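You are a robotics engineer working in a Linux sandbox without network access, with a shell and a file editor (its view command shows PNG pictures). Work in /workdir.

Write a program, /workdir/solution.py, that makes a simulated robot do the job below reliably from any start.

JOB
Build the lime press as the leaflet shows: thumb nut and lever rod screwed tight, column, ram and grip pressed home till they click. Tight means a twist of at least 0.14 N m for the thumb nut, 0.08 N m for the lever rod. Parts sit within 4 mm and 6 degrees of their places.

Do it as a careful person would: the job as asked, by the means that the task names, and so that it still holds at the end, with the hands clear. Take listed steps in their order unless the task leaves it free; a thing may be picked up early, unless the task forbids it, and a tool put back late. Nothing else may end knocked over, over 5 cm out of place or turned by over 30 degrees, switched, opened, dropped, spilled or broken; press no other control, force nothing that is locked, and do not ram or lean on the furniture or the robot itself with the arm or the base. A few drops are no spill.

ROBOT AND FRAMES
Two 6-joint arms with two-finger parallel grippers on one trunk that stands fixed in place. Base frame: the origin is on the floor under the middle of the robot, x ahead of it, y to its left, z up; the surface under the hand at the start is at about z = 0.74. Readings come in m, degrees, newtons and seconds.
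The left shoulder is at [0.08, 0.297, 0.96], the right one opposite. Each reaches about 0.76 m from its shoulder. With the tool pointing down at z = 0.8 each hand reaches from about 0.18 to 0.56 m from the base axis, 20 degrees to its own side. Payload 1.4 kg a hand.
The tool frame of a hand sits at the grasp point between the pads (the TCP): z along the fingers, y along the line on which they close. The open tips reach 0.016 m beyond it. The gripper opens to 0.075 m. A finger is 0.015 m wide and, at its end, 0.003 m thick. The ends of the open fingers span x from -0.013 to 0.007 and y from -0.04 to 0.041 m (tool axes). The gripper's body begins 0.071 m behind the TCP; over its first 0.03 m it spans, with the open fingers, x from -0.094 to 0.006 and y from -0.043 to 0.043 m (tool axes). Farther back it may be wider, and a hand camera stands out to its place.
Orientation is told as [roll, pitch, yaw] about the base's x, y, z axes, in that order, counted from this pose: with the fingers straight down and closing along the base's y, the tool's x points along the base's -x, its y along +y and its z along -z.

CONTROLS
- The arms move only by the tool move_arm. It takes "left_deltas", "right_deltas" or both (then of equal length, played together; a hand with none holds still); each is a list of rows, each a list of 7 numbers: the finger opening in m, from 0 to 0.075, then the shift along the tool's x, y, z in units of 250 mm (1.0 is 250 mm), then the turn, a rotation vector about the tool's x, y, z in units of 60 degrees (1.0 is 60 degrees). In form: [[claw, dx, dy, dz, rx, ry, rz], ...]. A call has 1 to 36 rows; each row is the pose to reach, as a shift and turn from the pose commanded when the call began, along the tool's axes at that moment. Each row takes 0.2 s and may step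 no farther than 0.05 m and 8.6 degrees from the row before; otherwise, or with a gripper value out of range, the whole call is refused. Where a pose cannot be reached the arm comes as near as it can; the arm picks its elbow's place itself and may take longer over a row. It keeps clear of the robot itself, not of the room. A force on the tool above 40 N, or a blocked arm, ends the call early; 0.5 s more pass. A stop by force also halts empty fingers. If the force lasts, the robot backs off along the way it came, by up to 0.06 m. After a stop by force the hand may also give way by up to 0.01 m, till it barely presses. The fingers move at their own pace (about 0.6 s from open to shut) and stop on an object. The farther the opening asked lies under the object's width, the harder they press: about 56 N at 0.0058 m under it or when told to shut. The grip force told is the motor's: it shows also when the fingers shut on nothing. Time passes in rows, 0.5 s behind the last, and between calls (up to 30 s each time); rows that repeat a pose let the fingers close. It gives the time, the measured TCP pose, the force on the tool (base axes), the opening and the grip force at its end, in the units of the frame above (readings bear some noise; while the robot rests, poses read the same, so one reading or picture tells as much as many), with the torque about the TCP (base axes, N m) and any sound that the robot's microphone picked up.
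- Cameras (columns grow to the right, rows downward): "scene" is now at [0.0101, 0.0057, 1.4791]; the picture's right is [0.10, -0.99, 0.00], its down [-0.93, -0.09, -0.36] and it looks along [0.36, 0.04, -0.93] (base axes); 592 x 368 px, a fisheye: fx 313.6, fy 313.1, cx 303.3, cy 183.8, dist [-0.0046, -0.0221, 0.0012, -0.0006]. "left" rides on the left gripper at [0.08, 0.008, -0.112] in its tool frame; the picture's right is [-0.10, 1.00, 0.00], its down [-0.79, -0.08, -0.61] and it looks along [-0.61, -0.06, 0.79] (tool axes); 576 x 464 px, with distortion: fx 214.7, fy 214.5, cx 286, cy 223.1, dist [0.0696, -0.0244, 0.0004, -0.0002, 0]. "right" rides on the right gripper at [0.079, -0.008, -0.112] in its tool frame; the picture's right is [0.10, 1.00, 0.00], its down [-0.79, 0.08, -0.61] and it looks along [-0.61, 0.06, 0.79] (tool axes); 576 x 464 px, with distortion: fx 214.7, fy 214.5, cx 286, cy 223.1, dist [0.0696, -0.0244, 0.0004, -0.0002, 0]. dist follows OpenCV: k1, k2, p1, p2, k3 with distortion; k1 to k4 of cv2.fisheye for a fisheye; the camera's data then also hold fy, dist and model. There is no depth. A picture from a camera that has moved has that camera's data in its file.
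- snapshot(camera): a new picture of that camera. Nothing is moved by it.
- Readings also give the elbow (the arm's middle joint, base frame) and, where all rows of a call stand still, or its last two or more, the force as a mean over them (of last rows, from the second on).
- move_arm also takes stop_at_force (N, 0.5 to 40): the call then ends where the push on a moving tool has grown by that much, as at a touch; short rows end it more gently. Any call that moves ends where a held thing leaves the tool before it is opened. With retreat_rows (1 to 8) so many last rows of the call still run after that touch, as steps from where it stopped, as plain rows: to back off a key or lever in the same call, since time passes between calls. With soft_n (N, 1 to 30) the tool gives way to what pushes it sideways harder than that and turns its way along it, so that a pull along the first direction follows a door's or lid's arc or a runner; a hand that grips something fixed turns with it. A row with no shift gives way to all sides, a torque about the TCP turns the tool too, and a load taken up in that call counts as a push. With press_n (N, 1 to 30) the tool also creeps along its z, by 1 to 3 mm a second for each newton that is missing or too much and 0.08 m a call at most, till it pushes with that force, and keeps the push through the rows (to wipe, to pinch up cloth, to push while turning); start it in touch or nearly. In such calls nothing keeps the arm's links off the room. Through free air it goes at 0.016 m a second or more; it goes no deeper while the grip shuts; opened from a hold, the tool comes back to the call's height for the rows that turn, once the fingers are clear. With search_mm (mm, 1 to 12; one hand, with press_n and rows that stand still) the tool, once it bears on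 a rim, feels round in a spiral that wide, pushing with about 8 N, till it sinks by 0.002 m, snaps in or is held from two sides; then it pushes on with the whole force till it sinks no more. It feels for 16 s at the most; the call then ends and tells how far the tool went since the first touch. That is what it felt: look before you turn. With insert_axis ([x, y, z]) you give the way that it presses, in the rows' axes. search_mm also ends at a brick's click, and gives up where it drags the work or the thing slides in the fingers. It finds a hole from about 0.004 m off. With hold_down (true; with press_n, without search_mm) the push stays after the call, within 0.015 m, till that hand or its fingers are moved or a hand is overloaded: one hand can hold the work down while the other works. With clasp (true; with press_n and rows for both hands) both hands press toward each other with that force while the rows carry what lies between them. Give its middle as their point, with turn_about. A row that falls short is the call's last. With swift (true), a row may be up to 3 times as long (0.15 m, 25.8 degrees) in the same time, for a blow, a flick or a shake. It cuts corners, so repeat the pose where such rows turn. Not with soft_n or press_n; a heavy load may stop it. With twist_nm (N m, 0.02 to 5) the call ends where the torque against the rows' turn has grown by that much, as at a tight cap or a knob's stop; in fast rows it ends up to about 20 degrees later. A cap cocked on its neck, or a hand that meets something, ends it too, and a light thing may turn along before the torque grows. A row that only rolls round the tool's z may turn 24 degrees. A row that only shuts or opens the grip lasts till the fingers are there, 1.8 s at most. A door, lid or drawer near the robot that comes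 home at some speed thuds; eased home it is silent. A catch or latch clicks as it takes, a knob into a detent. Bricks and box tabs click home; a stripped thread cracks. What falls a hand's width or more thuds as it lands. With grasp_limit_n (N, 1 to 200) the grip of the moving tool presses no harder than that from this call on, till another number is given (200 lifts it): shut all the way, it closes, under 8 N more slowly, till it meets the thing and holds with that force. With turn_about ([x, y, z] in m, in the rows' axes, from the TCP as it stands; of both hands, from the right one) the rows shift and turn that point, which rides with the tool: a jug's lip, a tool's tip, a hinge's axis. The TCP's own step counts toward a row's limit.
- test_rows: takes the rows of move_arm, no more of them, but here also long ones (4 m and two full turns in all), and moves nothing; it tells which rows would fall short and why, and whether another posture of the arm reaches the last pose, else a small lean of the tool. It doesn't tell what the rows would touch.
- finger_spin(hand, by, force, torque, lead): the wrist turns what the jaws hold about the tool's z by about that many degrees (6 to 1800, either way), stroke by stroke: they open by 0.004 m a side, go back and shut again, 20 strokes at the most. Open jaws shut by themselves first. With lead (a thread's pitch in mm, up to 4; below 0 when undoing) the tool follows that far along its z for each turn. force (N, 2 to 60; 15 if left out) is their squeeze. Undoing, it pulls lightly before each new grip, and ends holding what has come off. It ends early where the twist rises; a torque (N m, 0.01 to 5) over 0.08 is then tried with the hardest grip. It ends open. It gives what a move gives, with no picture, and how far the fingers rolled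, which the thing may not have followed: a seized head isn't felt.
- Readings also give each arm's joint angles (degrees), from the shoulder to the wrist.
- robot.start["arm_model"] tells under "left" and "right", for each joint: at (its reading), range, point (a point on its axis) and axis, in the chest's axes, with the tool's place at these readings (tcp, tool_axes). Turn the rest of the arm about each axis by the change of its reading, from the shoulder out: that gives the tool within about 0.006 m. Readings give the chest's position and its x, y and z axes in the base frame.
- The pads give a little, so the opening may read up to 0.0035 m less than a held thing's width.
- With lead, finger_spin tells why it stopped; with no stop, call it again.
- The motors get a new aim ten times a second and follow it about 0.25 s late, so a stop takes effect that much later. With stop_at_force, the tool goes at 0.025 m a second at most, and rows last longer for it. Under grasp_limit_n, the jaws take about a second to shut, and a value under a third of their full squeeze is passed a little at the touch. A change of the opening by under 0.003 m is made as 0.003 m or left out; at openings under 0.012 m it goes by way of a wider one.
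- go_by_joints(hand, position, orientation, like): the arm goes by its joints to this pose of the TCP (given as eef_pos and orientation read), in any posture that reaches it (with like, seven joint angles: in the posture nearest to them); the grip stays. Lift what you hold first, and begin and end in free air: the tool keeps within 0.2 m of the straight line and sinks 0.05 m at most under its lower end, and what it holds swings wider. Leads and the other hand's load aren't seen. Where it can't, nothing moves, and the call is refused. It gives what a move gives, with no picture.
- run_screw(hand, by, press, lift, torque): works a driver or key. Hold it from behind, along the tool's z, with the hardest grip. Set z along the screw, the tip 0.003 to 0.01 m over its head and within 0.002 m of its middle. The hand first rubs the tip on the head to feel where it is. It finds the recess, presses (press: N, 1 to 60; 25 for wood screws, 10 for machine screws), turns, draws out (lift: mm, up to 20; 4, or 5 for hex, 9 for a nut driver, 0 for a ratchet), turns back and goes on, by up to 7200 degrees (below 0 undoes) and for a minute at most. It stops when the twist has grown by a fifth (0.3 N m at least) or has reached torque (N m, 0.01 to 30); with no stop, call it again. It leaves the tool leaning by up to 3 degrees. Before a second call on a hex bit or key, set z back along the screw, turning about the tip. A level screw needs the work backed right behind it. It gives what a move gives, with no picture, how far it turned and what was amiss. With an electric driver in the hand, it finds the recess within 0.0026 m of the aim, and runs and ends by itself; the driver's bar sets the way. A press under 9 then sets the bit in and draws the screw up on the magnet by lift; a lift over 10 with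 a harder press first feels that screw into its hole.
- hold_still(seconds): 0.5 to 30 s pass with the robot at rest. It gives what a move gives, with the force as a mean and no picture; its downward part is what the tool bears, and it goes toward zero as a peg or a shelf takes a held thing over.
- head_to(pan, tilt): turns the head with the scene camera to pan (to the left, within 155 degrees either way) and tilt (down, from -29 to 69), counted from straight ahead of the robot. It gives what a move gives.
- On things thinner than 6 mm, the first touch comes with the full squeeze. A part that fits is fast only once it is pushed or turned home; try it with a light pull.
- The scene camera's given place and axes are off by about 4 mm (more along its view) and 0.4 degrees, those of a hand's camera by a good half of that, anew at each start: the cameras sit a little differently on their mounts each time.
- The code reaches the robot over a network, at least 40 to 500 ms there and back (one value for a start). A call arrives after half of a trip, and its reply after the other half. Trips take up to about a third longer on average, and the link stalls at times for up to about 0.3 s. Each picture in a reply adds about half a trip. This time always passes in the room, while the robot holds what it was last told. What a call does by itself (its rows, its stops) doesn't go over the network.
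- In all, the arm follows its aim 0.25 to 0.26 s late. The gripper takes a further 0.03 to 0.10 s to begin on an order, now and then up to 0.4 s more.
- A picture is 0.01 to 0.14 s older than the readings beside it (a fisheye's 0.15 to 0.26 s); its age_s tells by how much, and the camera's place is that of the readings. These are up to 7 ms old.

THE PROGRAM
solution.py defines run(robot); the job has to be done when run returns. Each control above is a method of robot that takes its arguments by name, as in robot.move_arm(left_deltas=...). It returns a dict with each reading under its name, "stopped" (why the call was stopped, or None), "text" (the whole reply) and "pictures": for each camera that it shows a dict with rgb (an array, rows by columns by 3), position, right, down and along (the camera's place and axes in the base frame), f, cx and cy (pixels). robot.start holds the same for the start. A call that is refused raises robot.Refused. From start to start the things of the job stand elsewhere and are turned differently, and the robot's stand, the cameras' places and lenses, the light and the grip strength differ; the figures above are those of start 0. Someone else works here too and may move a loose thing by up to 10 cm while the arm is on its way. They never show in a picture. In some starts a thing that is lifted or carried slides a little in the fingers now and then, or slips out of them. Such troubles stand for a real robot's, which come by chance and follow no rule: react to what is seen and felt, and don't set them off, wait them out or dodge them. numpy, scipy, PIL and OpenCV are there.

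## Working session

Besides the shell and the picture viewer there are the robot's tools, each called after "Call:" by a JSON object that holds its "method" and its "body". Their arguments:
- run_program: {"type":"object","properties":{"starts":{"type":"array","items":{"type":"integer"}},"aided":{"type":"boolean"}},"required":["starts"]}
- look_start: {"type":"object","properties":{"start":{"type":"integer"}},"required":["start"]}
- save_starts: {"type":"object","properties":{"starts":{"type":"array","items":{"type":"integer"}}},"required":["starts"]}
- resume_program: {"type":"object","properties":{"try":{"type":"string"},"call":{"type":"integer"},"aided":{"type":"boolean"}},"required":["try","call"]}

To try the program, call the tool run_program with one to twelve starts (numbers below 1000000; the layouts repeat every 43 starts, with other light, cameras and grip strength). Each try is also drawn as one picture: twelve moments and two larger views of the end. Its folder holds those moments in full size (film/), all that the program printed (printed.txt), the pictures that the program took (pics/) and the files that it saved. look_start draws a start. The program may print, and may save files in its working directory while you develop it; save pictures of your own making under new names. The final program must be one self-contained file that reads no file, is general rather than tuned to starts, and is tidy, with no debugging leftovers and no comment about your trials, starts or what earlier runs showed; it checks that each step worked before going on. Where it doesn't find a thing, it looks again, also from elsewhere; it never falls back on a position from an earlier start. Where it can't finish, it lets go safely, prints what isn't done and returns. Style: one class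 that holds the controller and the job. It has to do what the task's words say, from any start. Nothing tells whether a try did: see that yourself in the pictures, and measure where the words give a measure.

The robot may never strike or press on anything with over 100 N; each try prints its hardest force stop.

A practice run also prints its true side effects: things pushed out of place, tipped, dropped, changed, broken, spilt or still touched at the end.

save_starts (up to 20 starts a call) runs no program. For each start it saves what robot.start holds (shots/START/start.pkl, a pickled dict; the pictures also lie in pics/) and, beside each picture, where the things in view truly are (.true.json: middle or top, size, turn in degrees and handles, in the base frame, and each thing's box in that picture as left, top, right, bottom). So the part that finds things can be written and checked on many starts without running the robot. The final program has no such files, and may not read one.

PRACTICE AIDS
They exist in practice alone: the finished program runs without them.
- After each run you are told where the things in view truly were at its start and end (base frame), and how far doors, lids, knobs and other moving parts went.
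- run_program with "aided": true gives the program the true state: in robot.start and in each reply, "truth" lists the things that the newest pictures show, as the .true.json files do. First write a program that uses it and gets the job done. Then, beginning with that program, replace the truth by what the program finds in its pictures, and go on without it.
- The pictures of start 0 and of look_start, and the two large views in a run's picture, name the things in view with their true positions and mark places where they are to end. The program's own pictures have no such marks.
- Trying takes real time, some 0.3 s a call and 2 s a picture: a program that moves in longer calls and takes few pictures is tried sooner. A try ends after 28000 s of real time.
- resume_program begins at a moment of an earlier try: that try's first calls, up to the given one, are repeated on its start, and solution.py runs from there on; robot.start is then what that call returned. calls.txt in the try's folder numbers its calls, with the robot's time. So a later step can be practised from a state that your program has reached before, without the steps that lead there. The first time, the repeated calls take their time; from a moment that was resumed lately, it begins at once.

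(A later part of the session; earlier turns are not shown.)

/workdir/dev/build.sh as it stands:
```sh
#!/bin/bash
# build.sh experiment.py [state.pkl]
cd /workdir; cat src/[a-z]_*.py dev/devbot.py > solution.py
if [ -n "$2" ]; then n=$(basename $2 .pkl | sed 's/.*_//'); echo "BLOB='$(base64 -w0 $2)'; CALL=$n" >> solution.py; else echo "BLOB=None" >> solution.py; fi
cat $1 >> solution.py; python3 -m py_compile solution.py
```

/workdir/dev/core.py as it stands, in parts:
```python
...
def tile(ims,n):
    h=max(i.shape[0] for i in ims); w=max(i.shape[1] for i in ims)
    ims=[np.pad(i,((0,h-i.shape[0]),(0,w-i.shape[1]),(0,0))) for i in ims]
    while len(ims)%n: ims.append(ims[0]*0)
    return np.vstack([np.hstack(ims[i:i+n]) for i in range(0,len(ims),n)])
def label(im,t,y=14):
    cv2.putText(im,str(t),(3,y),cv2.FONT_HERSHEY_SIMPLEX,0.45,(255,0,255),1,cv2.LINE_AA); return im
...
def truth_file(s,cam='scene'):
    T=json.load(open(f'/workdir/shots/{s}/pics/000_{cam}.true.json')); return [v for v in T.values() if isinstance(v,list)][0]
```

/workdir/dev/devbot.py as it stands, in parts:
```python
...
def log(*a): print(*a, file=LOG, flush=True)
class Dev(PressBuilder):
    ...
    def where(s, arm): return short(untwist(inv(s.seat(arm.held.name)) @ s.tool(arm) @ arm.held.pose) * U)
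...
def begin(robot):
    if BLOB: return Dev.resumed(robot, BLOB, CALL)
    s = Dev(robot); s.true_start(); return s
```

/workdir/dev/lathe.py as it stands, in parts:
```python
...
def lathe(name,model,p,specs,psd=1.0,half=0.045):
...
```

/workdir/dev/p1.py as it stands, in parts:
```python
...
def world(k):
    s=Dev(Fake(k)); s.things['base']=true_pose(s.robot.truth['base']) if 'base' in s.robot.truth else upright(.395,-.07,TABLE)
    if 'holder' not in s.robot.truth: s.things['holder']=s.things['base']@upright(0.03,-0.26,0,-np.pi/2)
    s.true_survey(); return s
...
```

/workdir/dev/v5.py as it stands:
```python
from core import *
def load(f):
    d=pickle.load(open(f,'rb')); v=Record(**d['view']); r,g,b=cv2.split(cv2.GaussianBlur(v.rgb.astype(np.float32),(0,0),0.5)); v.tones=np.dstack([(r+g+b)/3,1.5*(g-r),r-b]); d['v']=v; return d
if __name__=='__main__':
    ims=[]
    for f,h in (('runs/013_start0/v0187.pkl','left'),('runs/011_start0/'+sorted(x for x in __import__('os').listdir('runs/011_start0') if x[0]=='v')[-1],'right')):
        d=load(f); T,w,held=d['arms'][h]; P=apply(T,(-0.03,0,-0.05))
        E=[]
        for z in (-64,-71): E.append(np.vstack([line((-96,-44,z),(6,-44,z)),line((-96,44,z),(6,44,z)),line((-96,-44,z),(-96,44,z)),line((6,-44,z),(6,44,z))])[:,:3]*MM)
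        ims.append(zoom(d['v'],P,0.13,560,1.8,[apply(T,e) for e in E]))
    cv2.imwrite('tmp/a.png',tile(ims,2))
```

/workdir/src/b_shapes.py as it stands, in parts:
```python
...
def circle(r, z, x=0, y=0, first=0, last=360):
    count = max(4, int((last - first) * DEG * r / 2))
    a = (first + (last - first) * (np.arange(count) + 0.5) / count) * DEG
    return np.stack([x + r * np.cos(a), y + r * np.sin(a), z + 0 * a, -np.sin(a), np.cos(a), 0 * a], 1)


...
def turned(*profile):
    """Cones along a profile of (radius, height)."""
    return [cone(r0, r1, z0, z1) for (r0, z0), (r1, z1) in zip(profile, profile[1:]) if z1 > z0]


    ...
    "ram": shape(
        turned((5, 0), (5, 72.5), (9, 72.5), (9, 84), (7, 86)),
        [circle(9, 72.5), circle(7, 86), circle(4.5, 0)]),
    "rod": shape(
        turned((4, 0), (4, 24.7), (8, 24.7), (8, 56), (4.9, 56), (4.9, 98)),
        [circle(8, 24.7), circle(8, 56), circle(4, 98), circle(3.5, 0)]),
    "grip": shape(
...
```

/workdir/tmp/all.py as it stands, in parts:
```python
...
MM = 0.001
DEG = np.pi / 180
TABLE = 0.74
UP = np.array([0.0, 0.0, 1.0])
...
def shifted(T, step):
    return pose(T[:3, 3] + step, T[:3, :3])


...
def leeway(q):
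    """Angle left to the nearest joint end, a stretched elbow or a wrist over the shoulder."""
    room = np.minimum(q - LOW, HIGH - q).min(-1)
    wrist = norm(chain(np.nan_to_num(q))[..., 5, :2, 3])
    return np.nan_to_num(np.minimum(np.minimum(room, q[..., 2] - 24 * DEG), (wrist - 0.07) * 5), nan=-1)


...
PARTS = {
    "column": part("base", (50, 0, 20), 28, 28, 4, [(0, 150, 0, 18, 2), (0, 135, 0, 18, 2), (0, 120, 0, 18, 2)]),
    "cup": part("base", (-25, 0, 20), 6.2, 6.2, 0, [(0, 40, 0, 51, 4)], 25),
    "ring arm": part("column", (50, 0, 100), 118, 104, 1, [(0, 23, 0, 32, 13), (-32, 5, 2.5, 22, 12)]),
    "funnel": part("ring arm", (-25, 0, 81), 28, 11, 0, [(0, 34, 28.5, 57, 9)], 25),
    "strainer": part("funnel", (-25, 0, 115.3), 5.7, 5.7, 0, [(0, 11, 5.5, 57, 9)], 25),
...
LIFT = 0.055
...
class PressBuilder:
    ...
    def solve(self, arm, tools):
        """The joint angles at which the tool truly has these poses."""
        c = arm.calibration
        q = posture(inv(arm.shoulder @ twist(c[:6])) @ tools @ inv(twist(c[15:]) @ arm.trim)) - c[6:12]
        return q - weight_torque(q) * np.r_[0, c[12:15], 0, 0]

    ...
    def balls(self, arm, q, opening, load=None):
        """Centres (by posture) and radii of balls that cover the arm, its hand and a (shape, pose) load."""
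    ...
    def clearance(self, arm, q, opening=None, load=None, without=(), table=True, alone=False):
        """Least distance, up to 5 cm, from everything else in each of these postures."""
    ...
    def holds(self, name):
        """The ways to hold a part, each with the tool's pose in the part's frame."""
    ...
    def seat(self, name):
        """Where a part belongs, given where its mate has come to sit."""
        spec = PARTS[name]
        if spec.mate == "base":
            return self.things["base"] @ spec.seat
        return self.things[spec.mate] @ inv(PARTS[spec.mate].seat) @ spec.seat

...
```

View /workdir/tmp/b.png

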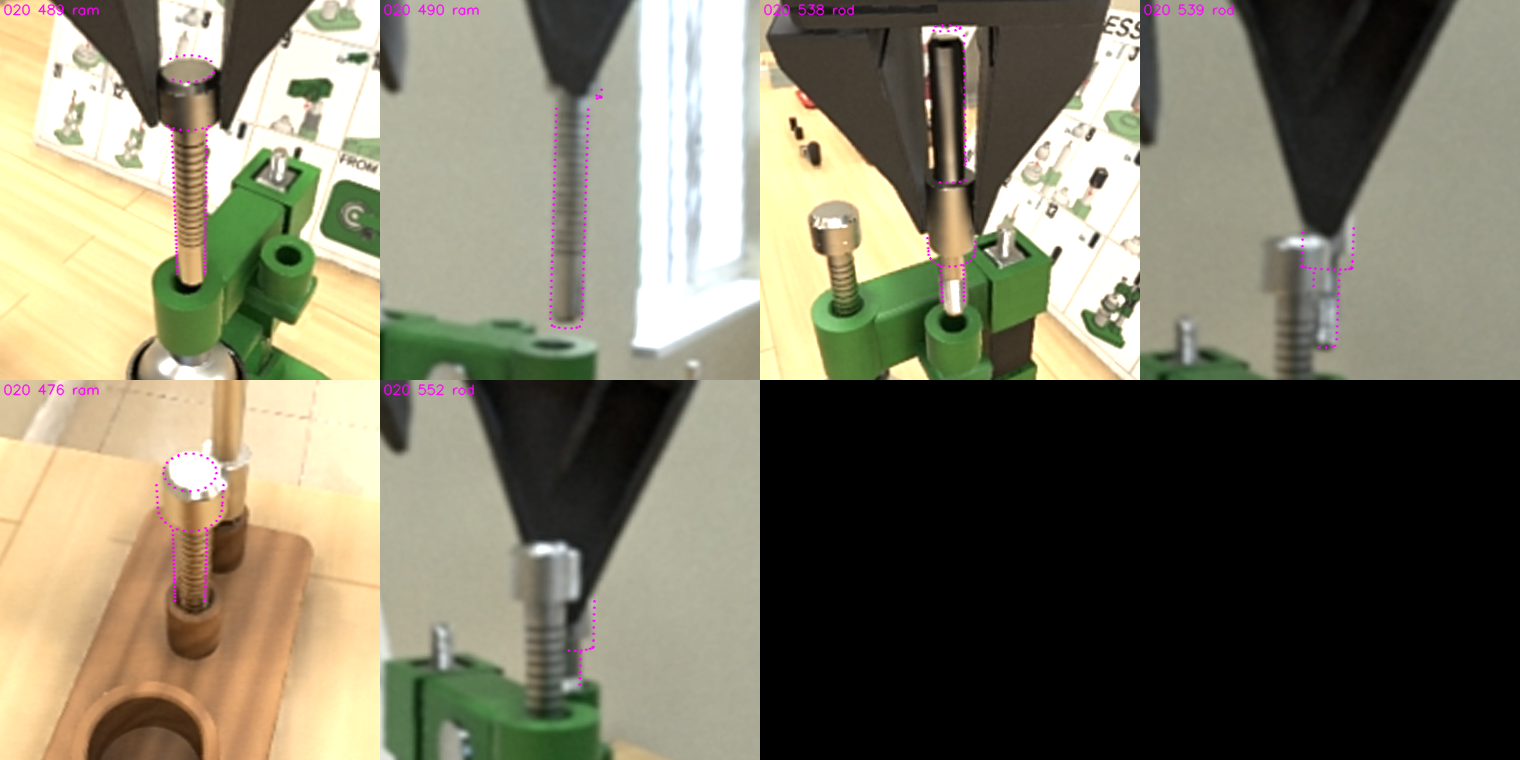

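```bash
cd /workdir && export OMP_NUM_THREADS=1 OPENBLAS_NUM_THREADS=1 && python3 - <<'E'
import sys; sys.path.insert(0,'dev')
from core import *
for t in truth_file(0):
    if t['name'] in ('ram','lever rod','lever grip','thumb nut'): print(t)
E
cat > dev/m4.py <<'E'
from lathe import *
ram=lambda p:([(p['s'],0),(p['s'],p['z0']),(p['r'],p['z0']),(p['r'],p['z1']),(p['t'],86)],[(p['b'],0),(p['r'],p['z0']),(p['r'],p['z1']),(p['t'],86)])
ims=lathe('ram',ram,dict(s=4.5,b=4,z0=72.5,r=9,z1=84,t=7),[('020',476),('020',489),('020',490),('020',538)],1.5,0.055)
rod=lambda p:([(p['s'],0),(p['s'],p['z0']),(p['r'],p['z0']),(p['r'],p['z1']),(p['u'],p['z1']),(p['u'],98)],[(p['b'],0),(p['r'],p['z0']),(p['r'],p['z1']),(p['t'],98)])
ims+=lathe('rod',rod,dict(s=4,b=3.5,z0=24.7,r=8,z1=56,u=4.9,t=4),[('020',525),('020',538),('020',539),('020',476)],1.5,0.06)
cv2.imwrite('tmp/a.png',tile(ims,4))
E
python3 dev/m4.py
```

```text
{'name': 'thumb nut', 'centre': [0.434, -0.185, 0.749], 'size': [0.028, 0.028, 0.018], 'yaw': -33.0, 'tilt': 0, 'foot_top_z': [0.74, 0.757], 'box': [385, 139, 397, 150]}
{'name': 'ram', 'centre': [0.456, -0.384, 0.797], 'size': [0.018, 0.018, 0.086], 'yaw': -94.0, 'tilt': 0, 'foot_top_z': [0.754, 0.84], 'box': [457, 127, 471, 144]}
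{'name': 'lever rod', 'centre': [0.453, -0.424, 0.803], 'size': [0.016, 0.016, 0.098], 'yaw': -94.0, 'tilt': 0, 'foot_top_z': [0.754, 0.852], 'box': [469, 129, 485, 147]}
{'name': 'lever grip', 'centre': [0.305, -0.304, 0.752], 'size': [0.025, 0.025, 0.054], 'yaw': -88.0, 'tilt': 88, 'foot_top_z': [0.738, 0.765], 'box': [424, 188, 445, 197]}
ram s=4.9(0.1) b=3.3(1.3) z0=72.2(0.2) r=8.8(0.1) z1=83.8(0.1) t=6.9(0.1)
   020:476 0.59 [-0.1 -0.6  0.2  0.1  0.4]
   020:489 0.71 [-0.1 -0.1 -0.   0.1 -0.6]
   020:490 0.32 [-0.5 -1.   1.5  0.1  0.3]
   020:538 0.65 [-0.2  0.2 -0.3 -0.1  0.9]
rod s=4.3(0.2) b=3.5(1.5) z0=27.9(0.5) r=8.0(0.1) z1=56.1(0.3) u=4.7(0.2) t=3.1(0.1)
   020:525 0.52 [ 1.1 -0.3 -0.6  0.4 -0.5]
   020:538 0.45 [-0.3 -1.4 -1.5 -2.3  0.8]
   020:539 0.51 [0.9 1.3 4.1 0.4 1.3]
   020:476 0.56 [ 0.6 -0.8  0.5 -0.1 -0.4]
```

View /workdir/tmp/a.png

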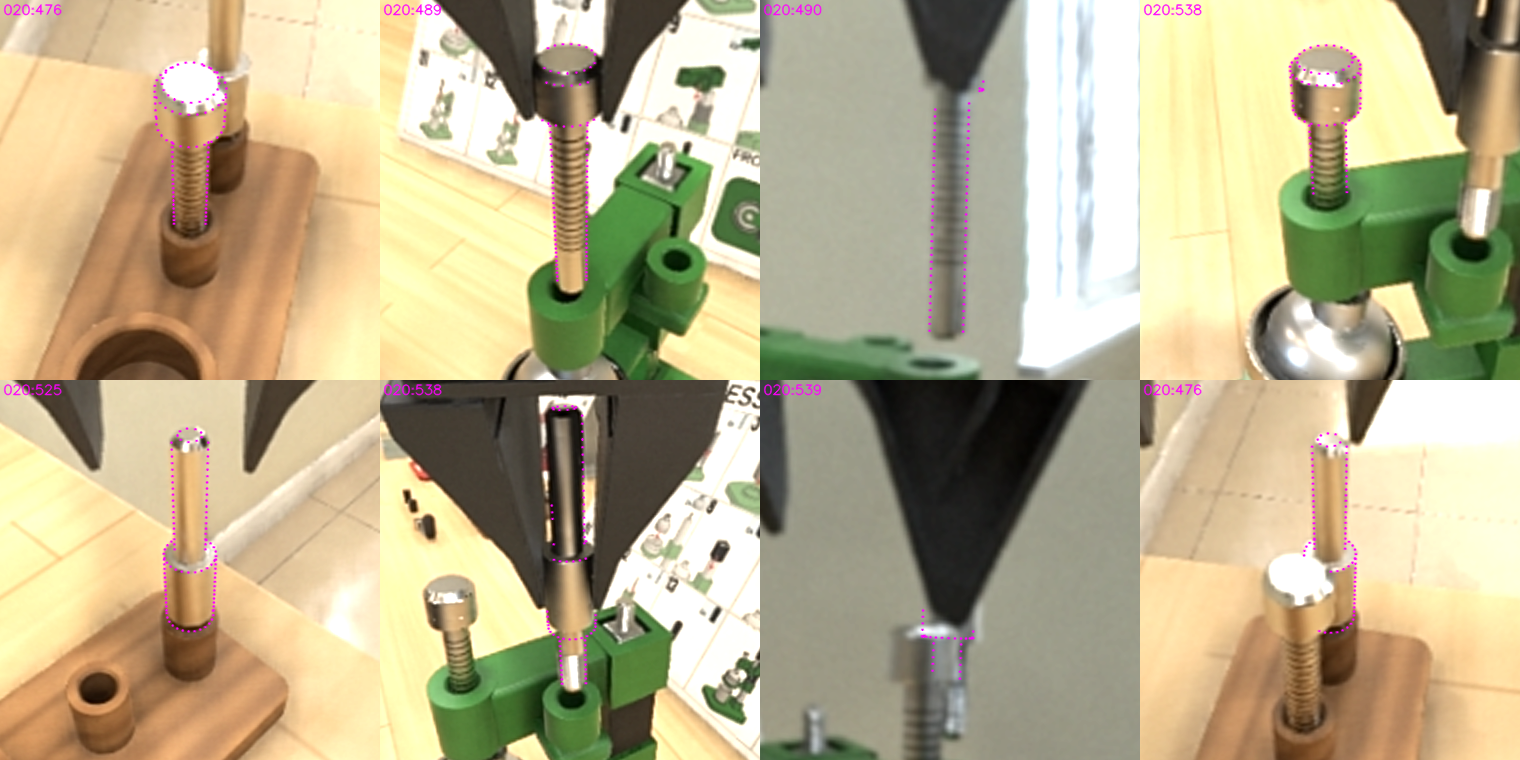

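```bash
cd /workdir && export OMP_NUM_THREADS=1 OPENBLAS_NUM_THREADS=1 && python3 - <<'E'
import re
p='src/b_shapes.py'; s=open(p).read()
s=s.replace('''        turned((5, 0), (5, 72.5), (9, 72.5), (9, 84), (7, 86)),
        [circle(9, 72.5), circle(7, 86), circle(4.5, 0)]),''','''        turned((4.9, 0), (4.9, 72.2), (8.9, 72.2), (8.9, 83.8), (6.9, 86)),
        [circle(8.9, 72.2), circle(8.9, 83.8), circle(6.9, 86), circle(3.6, 0)]),''')
s=s.replace('''        turned((4, 0), (4, 24.7), (8, 24.7), (8, 56), (4.9, 56), (4.9, 98)),
        [circle(8, 24.7), circle(8, 56), circle(4, 98), circle(3.5, 0)]),''','''        turned((4, 0), (4, 26), (8, 26), (8, 56), (4.8, 56), (4.8, 96), (3.2, 98)),
        [circle(8, 26), circle(8, 56), circle(3.2, 98), circle(3.2, 0)]),''')
open(p,'w').write(s)
E
cat dev/p1.py dev/p2.py; time python3 dev/p1.py 8 9 12 13 17
```

```text
"""offline: plans for all parts"""
from core import *
exec(open('dev/devbot.py').read().replace("open('log.txt', 'w')","open('/dev/null','w')"))
class Fake:
    Refused=Exception
    def __init__(s,k): s.start=pickle.load(open(f'/workdir/shots/{k}/start.pkl','rb')); s.start['truth']=truth_file(k)+truth_file(k,'left')+truth_file(k,'right')
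def world(k):
    s=Dev(Fake(k)); s.things['base']=true_pose(s.robot.truth['base']) if 'base' in s.robot.truth else upright(.395,-.07,TABLE)
    if 'holder' not in s.robot.truth: s.things['holder']=s.things['base']@upright(0.03,-0.26,0,-np.pi/2)
    s.true_survey(); return s
if __name__=='__main__':
  for k in map(int,sys.argv[1:]):
    s=world(k); out=[]
    for n,p in PARTS.items():
        if n in s.things:
            try:
                b=s.plan(n); out.append('%s%d%s%.0f'%(b.arm.side[0],b.take.pitch,'/' if b.stop is None else '*',b.score))
            except Trouble: out.append('-----')
        else: out.append('?')
        s.things[n]=s.seat(n)
    print('%2d'%k,(s.things['base'][:2,3]*100).round(0),' '.join('%-7s'%o for o in out),flush=True)
from p1 import *
for a in sys.argv[1:]:
    k,n=a.split(':'); n=n.replace('_',' '); s=world(int(k))
    for m in PARTS:
        if m==n: break
        s.things[m]=s.seat(m)
    H=s.holds(n); p=PARTS[n]; T=s.things[n]; print(a,'at',T[:2,3].round(2),'axis',T[:3,2].round(1),'yaw %.0f'%(yaw_of(T)/DEG),'base',s.things['base'][:2,3].round(2))
    for tag,T,l in (('take',s.things[n],LIFT),('give',s.seat(n),p.clear+0.025)):
        print('   ',tag,*[(a.side[0],sorted({h.kind[1] if p.symmetry!=1 else h.kind for h,x in zip(H,s.rate(a,n,H,T,l)) if np.isfinite(x)})) for a in s.arms.values()])
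 8 [50.  8.] l55/5   l35/6   -----   r35/4   l25/5   r35/5   -----   l0*4    l35/5   r45/5   r45/4   r65/4  
 9 [50. 13.] l45/5   l35/6   -----   l45/4   l25/5   l25/6   l35/5   l25/6   l35/5   l55/5   r55/4   -----  
12 [40. 13.] l45/5   l-15/5  -----   l35/4   l25/5   r35/5   l25/5   l25*4   -----   r45/5   r45/4   r90/4  
13 [40. -2.] r25/6   l35/6   l45/4   r25/4   l-30/3  r25/6   r35/5   l-15*4  l35/5   r35/5   r25/4   -----  
17 [44. -2.] r35/6   l35/6   r45/4   r25/4   r25/5   r25/6   -----   l35/5   r35/5   r35/5   r35/4   r-60/3 
real	0m25.448s
user	0m24.782s
sys	0m0.293s
```

```bash
cd /workdir && ls shots | tr '\n' ' '; python3 - <<'E'
import sys; sys.path.insert(0,'dev')
from core import *
ims=[label(cv2.imread(f'shots/{k}/pics/000_scene.png'),k) for k in (8,9,12,13,17,3)]
cv2.imwrite('tmp/a.png',tile(ims,2))
E
```

```text
0 1 10 11 12 13 14 15 16 17 18 19 2 3 4 5 6 7 8 9 
```

View /workdir/tmp/a.png

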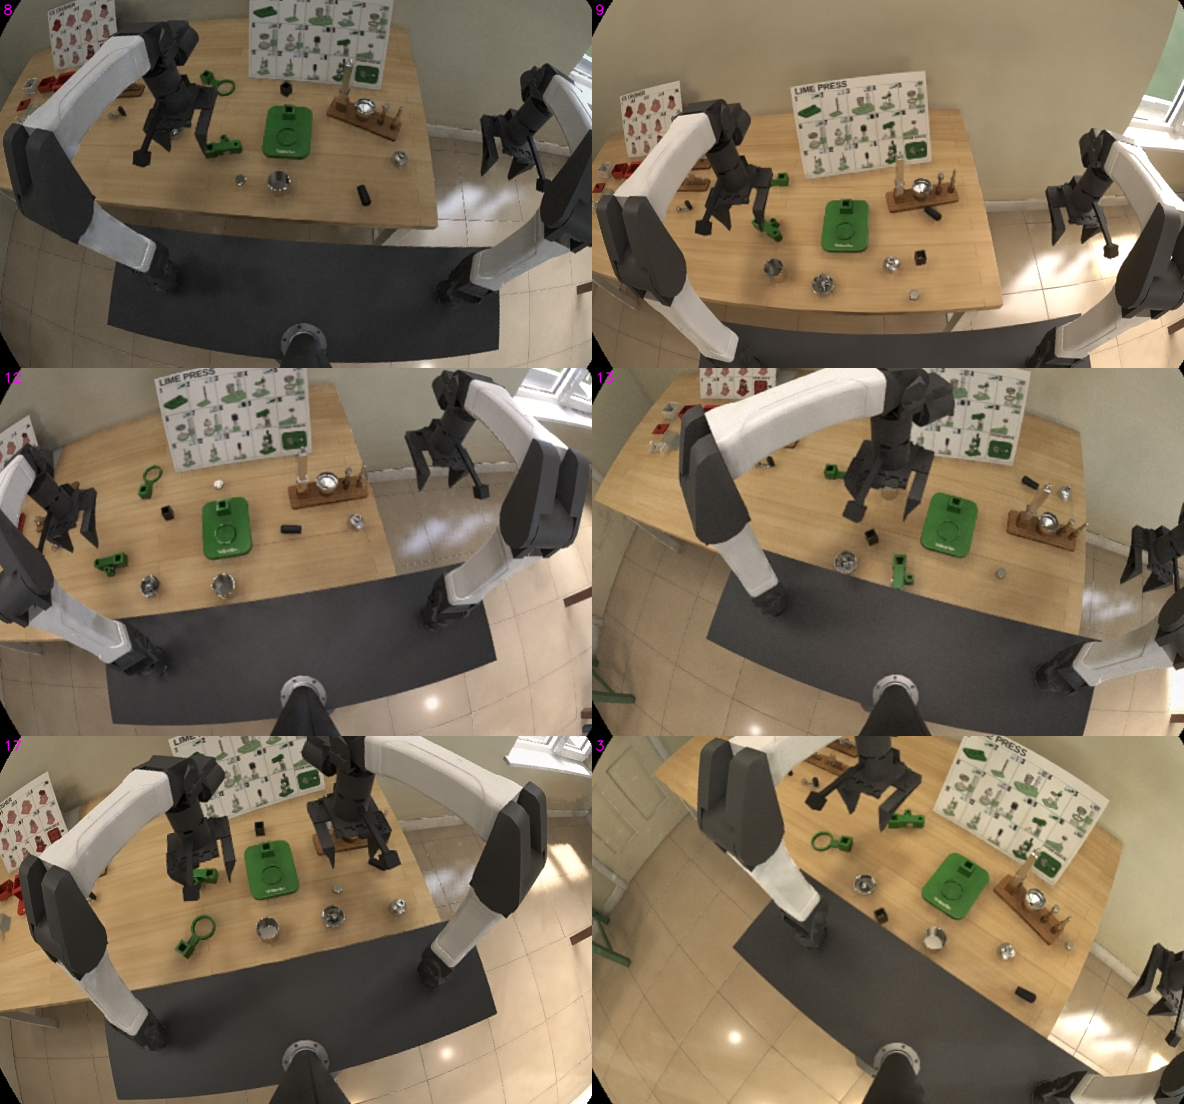

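```bash
cd /workdir && export OMP_NUM_THREADS=1 OPENBLAS_NUM_THREADS=1 && python3 dev/p2.py 8:ring_arm 9:ring_arm 12:ring_arm 9:grip 13:grip 8:sleeve 17:sleeve 12:nut; cat > dev/p4.py <<'E'
from p1 import *
for a in sys.argv[1:]:
    k,n=a.split(':'); n=n.replace('_',' '); s=world(int(k))
    H=s.holds(n); T=s.things[n]; print(a)
    for arm in s.arms.values():
        for h in H:
            tools=np.array([shifted(T@h.tool,k*LIFT*UP) for k in (0,1)]); q=s.solve(arm,tools); room=leeway(q)/DEG
            if room.min()>-8 and abs(tools[0,2,1])<.1:
                c,r=s.balls(arm,q[:1],h.opening)
                print('   ',arm.side,h.kind,'room',room.round(0),'gap',(s.clearance(arm,q,h.opening,without=[n],table=False,alone=True)*1e3).round(0),'over %.1f'%((c[...,2]-r-TABLE-np.where(r>7.5*MM,8*MM,MM)).min()*1e3))
E
python3 dev/p4.py 8:ring_arm 9:ring_arm 12:ring_arm 9:grip 13:grip
```

```text
8:ring_arm at [0.69 0.36] axis [0. 0. 1.] yaw 63 base [0.5  0.08]
    take ('l', []) ('r', [])
    give ('l', [(0, 45, 0), (0, 55, 0), (0, 65, 0), (0, 65, 270), (0, 78, 0), (0, 78, 270), (1, 35, 0), (1, 45, 0), (1, 55, 0), (1, 65, 0)]) ('r', [(0, 55, 0), (0, 65, 0), (0, 78, 0), (0, 78, 90), (1, 55, 0), (1, 65, 0)])
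9:ring_arm at [0.66 0.35] axis [0. 0. 1.] yaw -86 base [0.5  0.13]
    take ('l', []) ('r', [])
    give ('l', [(0, 45, 0), (0, 55, 0), (0, 65, 0), (0, 78, 0), (0, 78, 270), (1, 35, 0), (1, 45, 0), (1, 55, 0), (1, 65, 0)]) ('r', [(0, 78, 0), (0, 78, 90), (0, 90, 90), (1, 65, 0)])
12:ring_arm at [0.56 0.38] axis [0. 0. 1.] yaw 170 base [0.4  0.13]
    take ('l', []) ('r', [])
    give ('l', [(0, -30, 90), (0, -15, 90), (0, 45, 0), (0, 45, 270), (0, 55, 0), (0, 55, 270), (0, 65, 0), (0, 65, 270), (0, 78, 0), (0, 78, 270), (1, 35, 0), (1, 45, 0), (1, 55, 0), (1, 65, 0)]) ('r', [(0, 55, 0), (0, 55, 90), (0, 65, 0), (0, 65, 90), (0, 78, 0), (0, 78, 90), (0, 90, 90), (1, 55, 0), (1, 65, 0)])
9:grip at [ 0.55 -0.1 ] axis [-0.8 -0.6  0. ] yaw -141 base [0.5  0.13]
    take ('l', []) ('r', [])
    give ('l', [-75, -60, 35, 45, 55, 65, 78, 90]) ('r', [55, 65, 78, 90, 105])
13:grip at [ 0.58 -0.22] axis [ 1.  -0.3  0. ] yaw -15 base [ 0.4  -0.02]
    take ('l', []) ('r', [])
    give ('l', [-60, 35, 45, 55, 65, 78, 90]) ('r', [-75, -60, -30, 25, 35, 45, 55, 65, 78, 90])
8:sleeve at [0.64 0.1 ] axis [0. 0. 1.] yaw 55 base [0.5  0.08]
    take ('l', []) ('r', [])
    give ('l', [35, 45, 55, 65, 78, 90]) ('r', [65, 78, 90])
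17:sleeve at [ 0.58 -0.01] axis [0. 0. 1.] yaw -8 base [ 0.44 -0.02]
    take ('l', []) ('r', [])
    give ('l', [45, 55, 65, 78, 90]) ('r', [-30, 35, 45, 55, 65, 78, 90])
12:nut at [0.54 0.14] axis [0. 0. 1.] yaw -6 base [0.4  0.13]
    take ('l', []) ('r', [])
    give ('l', [-30, -15, 15, 25, 35, 45, 55, 65, 78, 90]) ('r', [45, 55, 65, 78, 90])
8:ring_arm
    left (0, 45, 270) room [25. 22.] gap [-33. -29.] over 15.1
    left (0, 55, 270) room [43. 42.] gap [-32. -29.] over -3.6
    left (0, 65, 0) room [12. 12.] gap [-44. -29.] over -31.5
    left (0, 65, 270) room [51. 51.] gap [-31. -29.] over -31.5
    left (0, 78, 0) room [20. 20.] gap [-41. -29.] over -66.4
    left (0, 78, 270) room [41. 46.] gap [-31. -29.] over -66.4
    left (0, 90, 0) room [15. 15.] gap [-40. -29.] over -96.0
    left (0, 90, 270) room [18. 22.] gap [-30. -29.] over -96.0
    left (0, 105, 270) room [-3. -3.] gap [-46. -30.] over -127.4
    left (1, 65, 0) room [17. 18.] gap [-30. -27.] over -44.4
9:ring_arm
    left (0, 35, 90) room [34. 30.] gap [-10.   2.] over 15.5
    left (0, 45, 90) room [54. 51.] gap [-2.  4.] over 15.1
    left (0, 55, 90) room [63. 66.] gap [-22.   4.] over -3.6
    left (0, 65, 90) room [47. 55.] gap [-18.   2.] over -31.5
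    left (0, 78, 90) room [23. 30.] gap [  4. -12.] over -66.4
    left (0, 90, 90) room [3. 8.] gap [-13.   3.] over -96.0
12:ring_arm
    left (0, -30, 90) room [23. 23.] gap [-30. -18.] over 17.0
    left (0, -15, 90) room [19. 19.] gap [-32. -18.] over 17.5
    left (0, 0, 90) room [14. 14.] gap [-31. -18.] over 18.1
    left (0, 0, 270) room [13. -1.] gap [-38. -18.] over 18.1
    left (0, 15, 90) room [8. 4.] gap [-33. -18.] over 16.9
    left (0, 15, 180) room [40. 34.] gap [-28. -31.] over 16.9
    left (0, 15, 270) room [31. 21.] gap [-32. -18.] over 16.9
    left (0, 25, 180) room [59. 55.] gap [-21. -15.] over 16.1
    left (0, 25, 270) room [36. 27.] gap [-31. -18.] over 16.1
    left (0, 35, 180) room [73. 70.] gap [-10.   3.] over 15.5
    left (0, 35, 270) room [41. 32.] gap [-31. -17.] over 15.5
    left (0, 45, 180) room [66. 68.] gap [-2.  4.] over 15.1
    left (0, 45, 270) room [39. 36.] gap [-30. -17.] over 15.1
    left (0, 55, 180) room [55. 57.] gap [4. 4.] over -3.6
    left (0, 55, 270) room [33. 33.] gap [-29. -17.] over -3.6
    left (0, 65, 180) room [34. 45.] gap [5. 5.] over -31.5
    left (0, 65, 270) room [23. 23.] gap [-29. -17.] over -31.5
    left (0, 78, 180) room [ 7. 16.] gap [5. 5.] over -66.4
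    left (0, 78, 270) room [10. 10.] gap [-28. -21.] over -66.4
    left (1, 15, 180) room [21. 14.] gap [-53. -57.] over 1.1
9:grip
    right (0, -30, 0) room [42. 52.] gap [-11. -11.] over -30.6
    right (0, -15, 0) room [11. 20.] gap [-10.  -9.] over -70.6
    right (0, -60, 0) room [68. 65.] gap [-13.  -8.] over 1.4
    right (0, -75, 0) room [43. 38.] gap [-9. -7.] over 2.0
13:grip
    right (0, 120, 0) room [47. 44.] gap [-22. -13.] over 1.4
```

```bash
cd /workdir && export OMP_NUM_THREADS=1 OPENBLAS_NUM_THREADS=1 && python3 - <<'E'
import sys; sys.path.insert(0,'dev')
from p1 import *
for k in range(20):
    T=truth_file(k)+truth_file(k,'left')+truth_file(k,'right')
    s=world(k); print(k,s.things['base'][:2,3],sorted({(t['name'],*t['centre'][:2],t['yaw']) for t in T if t['name'] in ('leaflet','parts holder')}), 'missing', set(PARTS)-set(s.things))
print({t['name'] for k in range(20) for t in truth_file(k)})
E
```

```text
0 [ 0.4  -0.07] [('leaflet', 0.681, 0.079, -86.0), ('parts holder', 0.459, -0.336, -94.0)] missing set()
1 [0.4  0.13] [('parts holder', 0.41, -0.15, -109.0)] missing set()
2 [ 0.45 -0.07] [('parts holder', 0.509, -0.324, -94.0)] missing set()
3 [0.4  0.13] [('parts holder', 0.46, -0.069, -102.0)] missing set()
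4 [0.4  0.08] [('parts holder', 0.455, -0.136, -94.0)] missing set()
5 [ 0.45 -0.02] [('parts holder', 0.417, -0.24, -73.0)] missing set()
6 [0.4  0.13] [('parts holder', 0.485, -0.085, -87.0)] missing set()
7 [0.49 0.08] [('parts holder', 0.541, -0.168, -98.0)] missing set()
8 [0.49 0.08] [('parts holder', 0.561, -0.136, -111.0)] missing set()
9 [0.49 0.13] [] missing set()
10 [ 0.4  -0.02] [('leaflet', 0.69, 0.041, -91.0), ('parts holder', 0.492, -0.226, -78.0)] missing set()
11 [0.4  0.03] [('parts holder', 0.465, -0.232, -90.0)] missing set()
12 [0.4  0.13] [('parts holder', 0.458, -0.157, -88.0)] missing set()
13 [ 0.4  -0.02] [('parts holder', 0.458, -0.283, -89.0)] missing set()
14 [0.49 0.13] [] missing set()
15 [ 0.49 -0.02] [('leaflet', 0.744, 0.049, -84.0), ('parts holder', 0.54, -0.233, -94.0)] missing set()
16 [ 0.4  -0.02] [('leaflet', 0.719, 0.011, -79.0), ('parts holder', 0.428, -0.244, -78.0)] missing set()
17 [ 0.45 -0.02] [('parts holder', 0.496, -0.263, -90.0)] missing set()
18 [0.4  0.08] [('parts holder', 0.51, -0.195, -92.0)] missing set()
19 [ 0.49 -0.07] [('parts holder', 0.583, -0.346, -74.0)] missing set()
{'spacer sleeve', 'leaflet', 'funnel', 'ring arm', 'lever grip', 'juice cup', 'parts holder', 'strainer cone', 'steel comb', 'pressing dome', 'lever rod', 'crank', 'press base', 'gear head', 'thumb nut', 'square column', 'ram'}
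```

```bash
cd /workdir
cat > dev/x12.py <<'E'
def run(robot):
    s = begin(robot)
    v = s.robot.snapshot(camera='scene'); pickle.dump(v, open('scene1.pkl', 'wb'))
    pickle.dump(s.robot.truth, open('truth.pkl', 'wb'))
    log('done', s.robot.n, s.reply['time_s'])
E
dev/build.sh dev/x12.py
```

```text
(no output)
```

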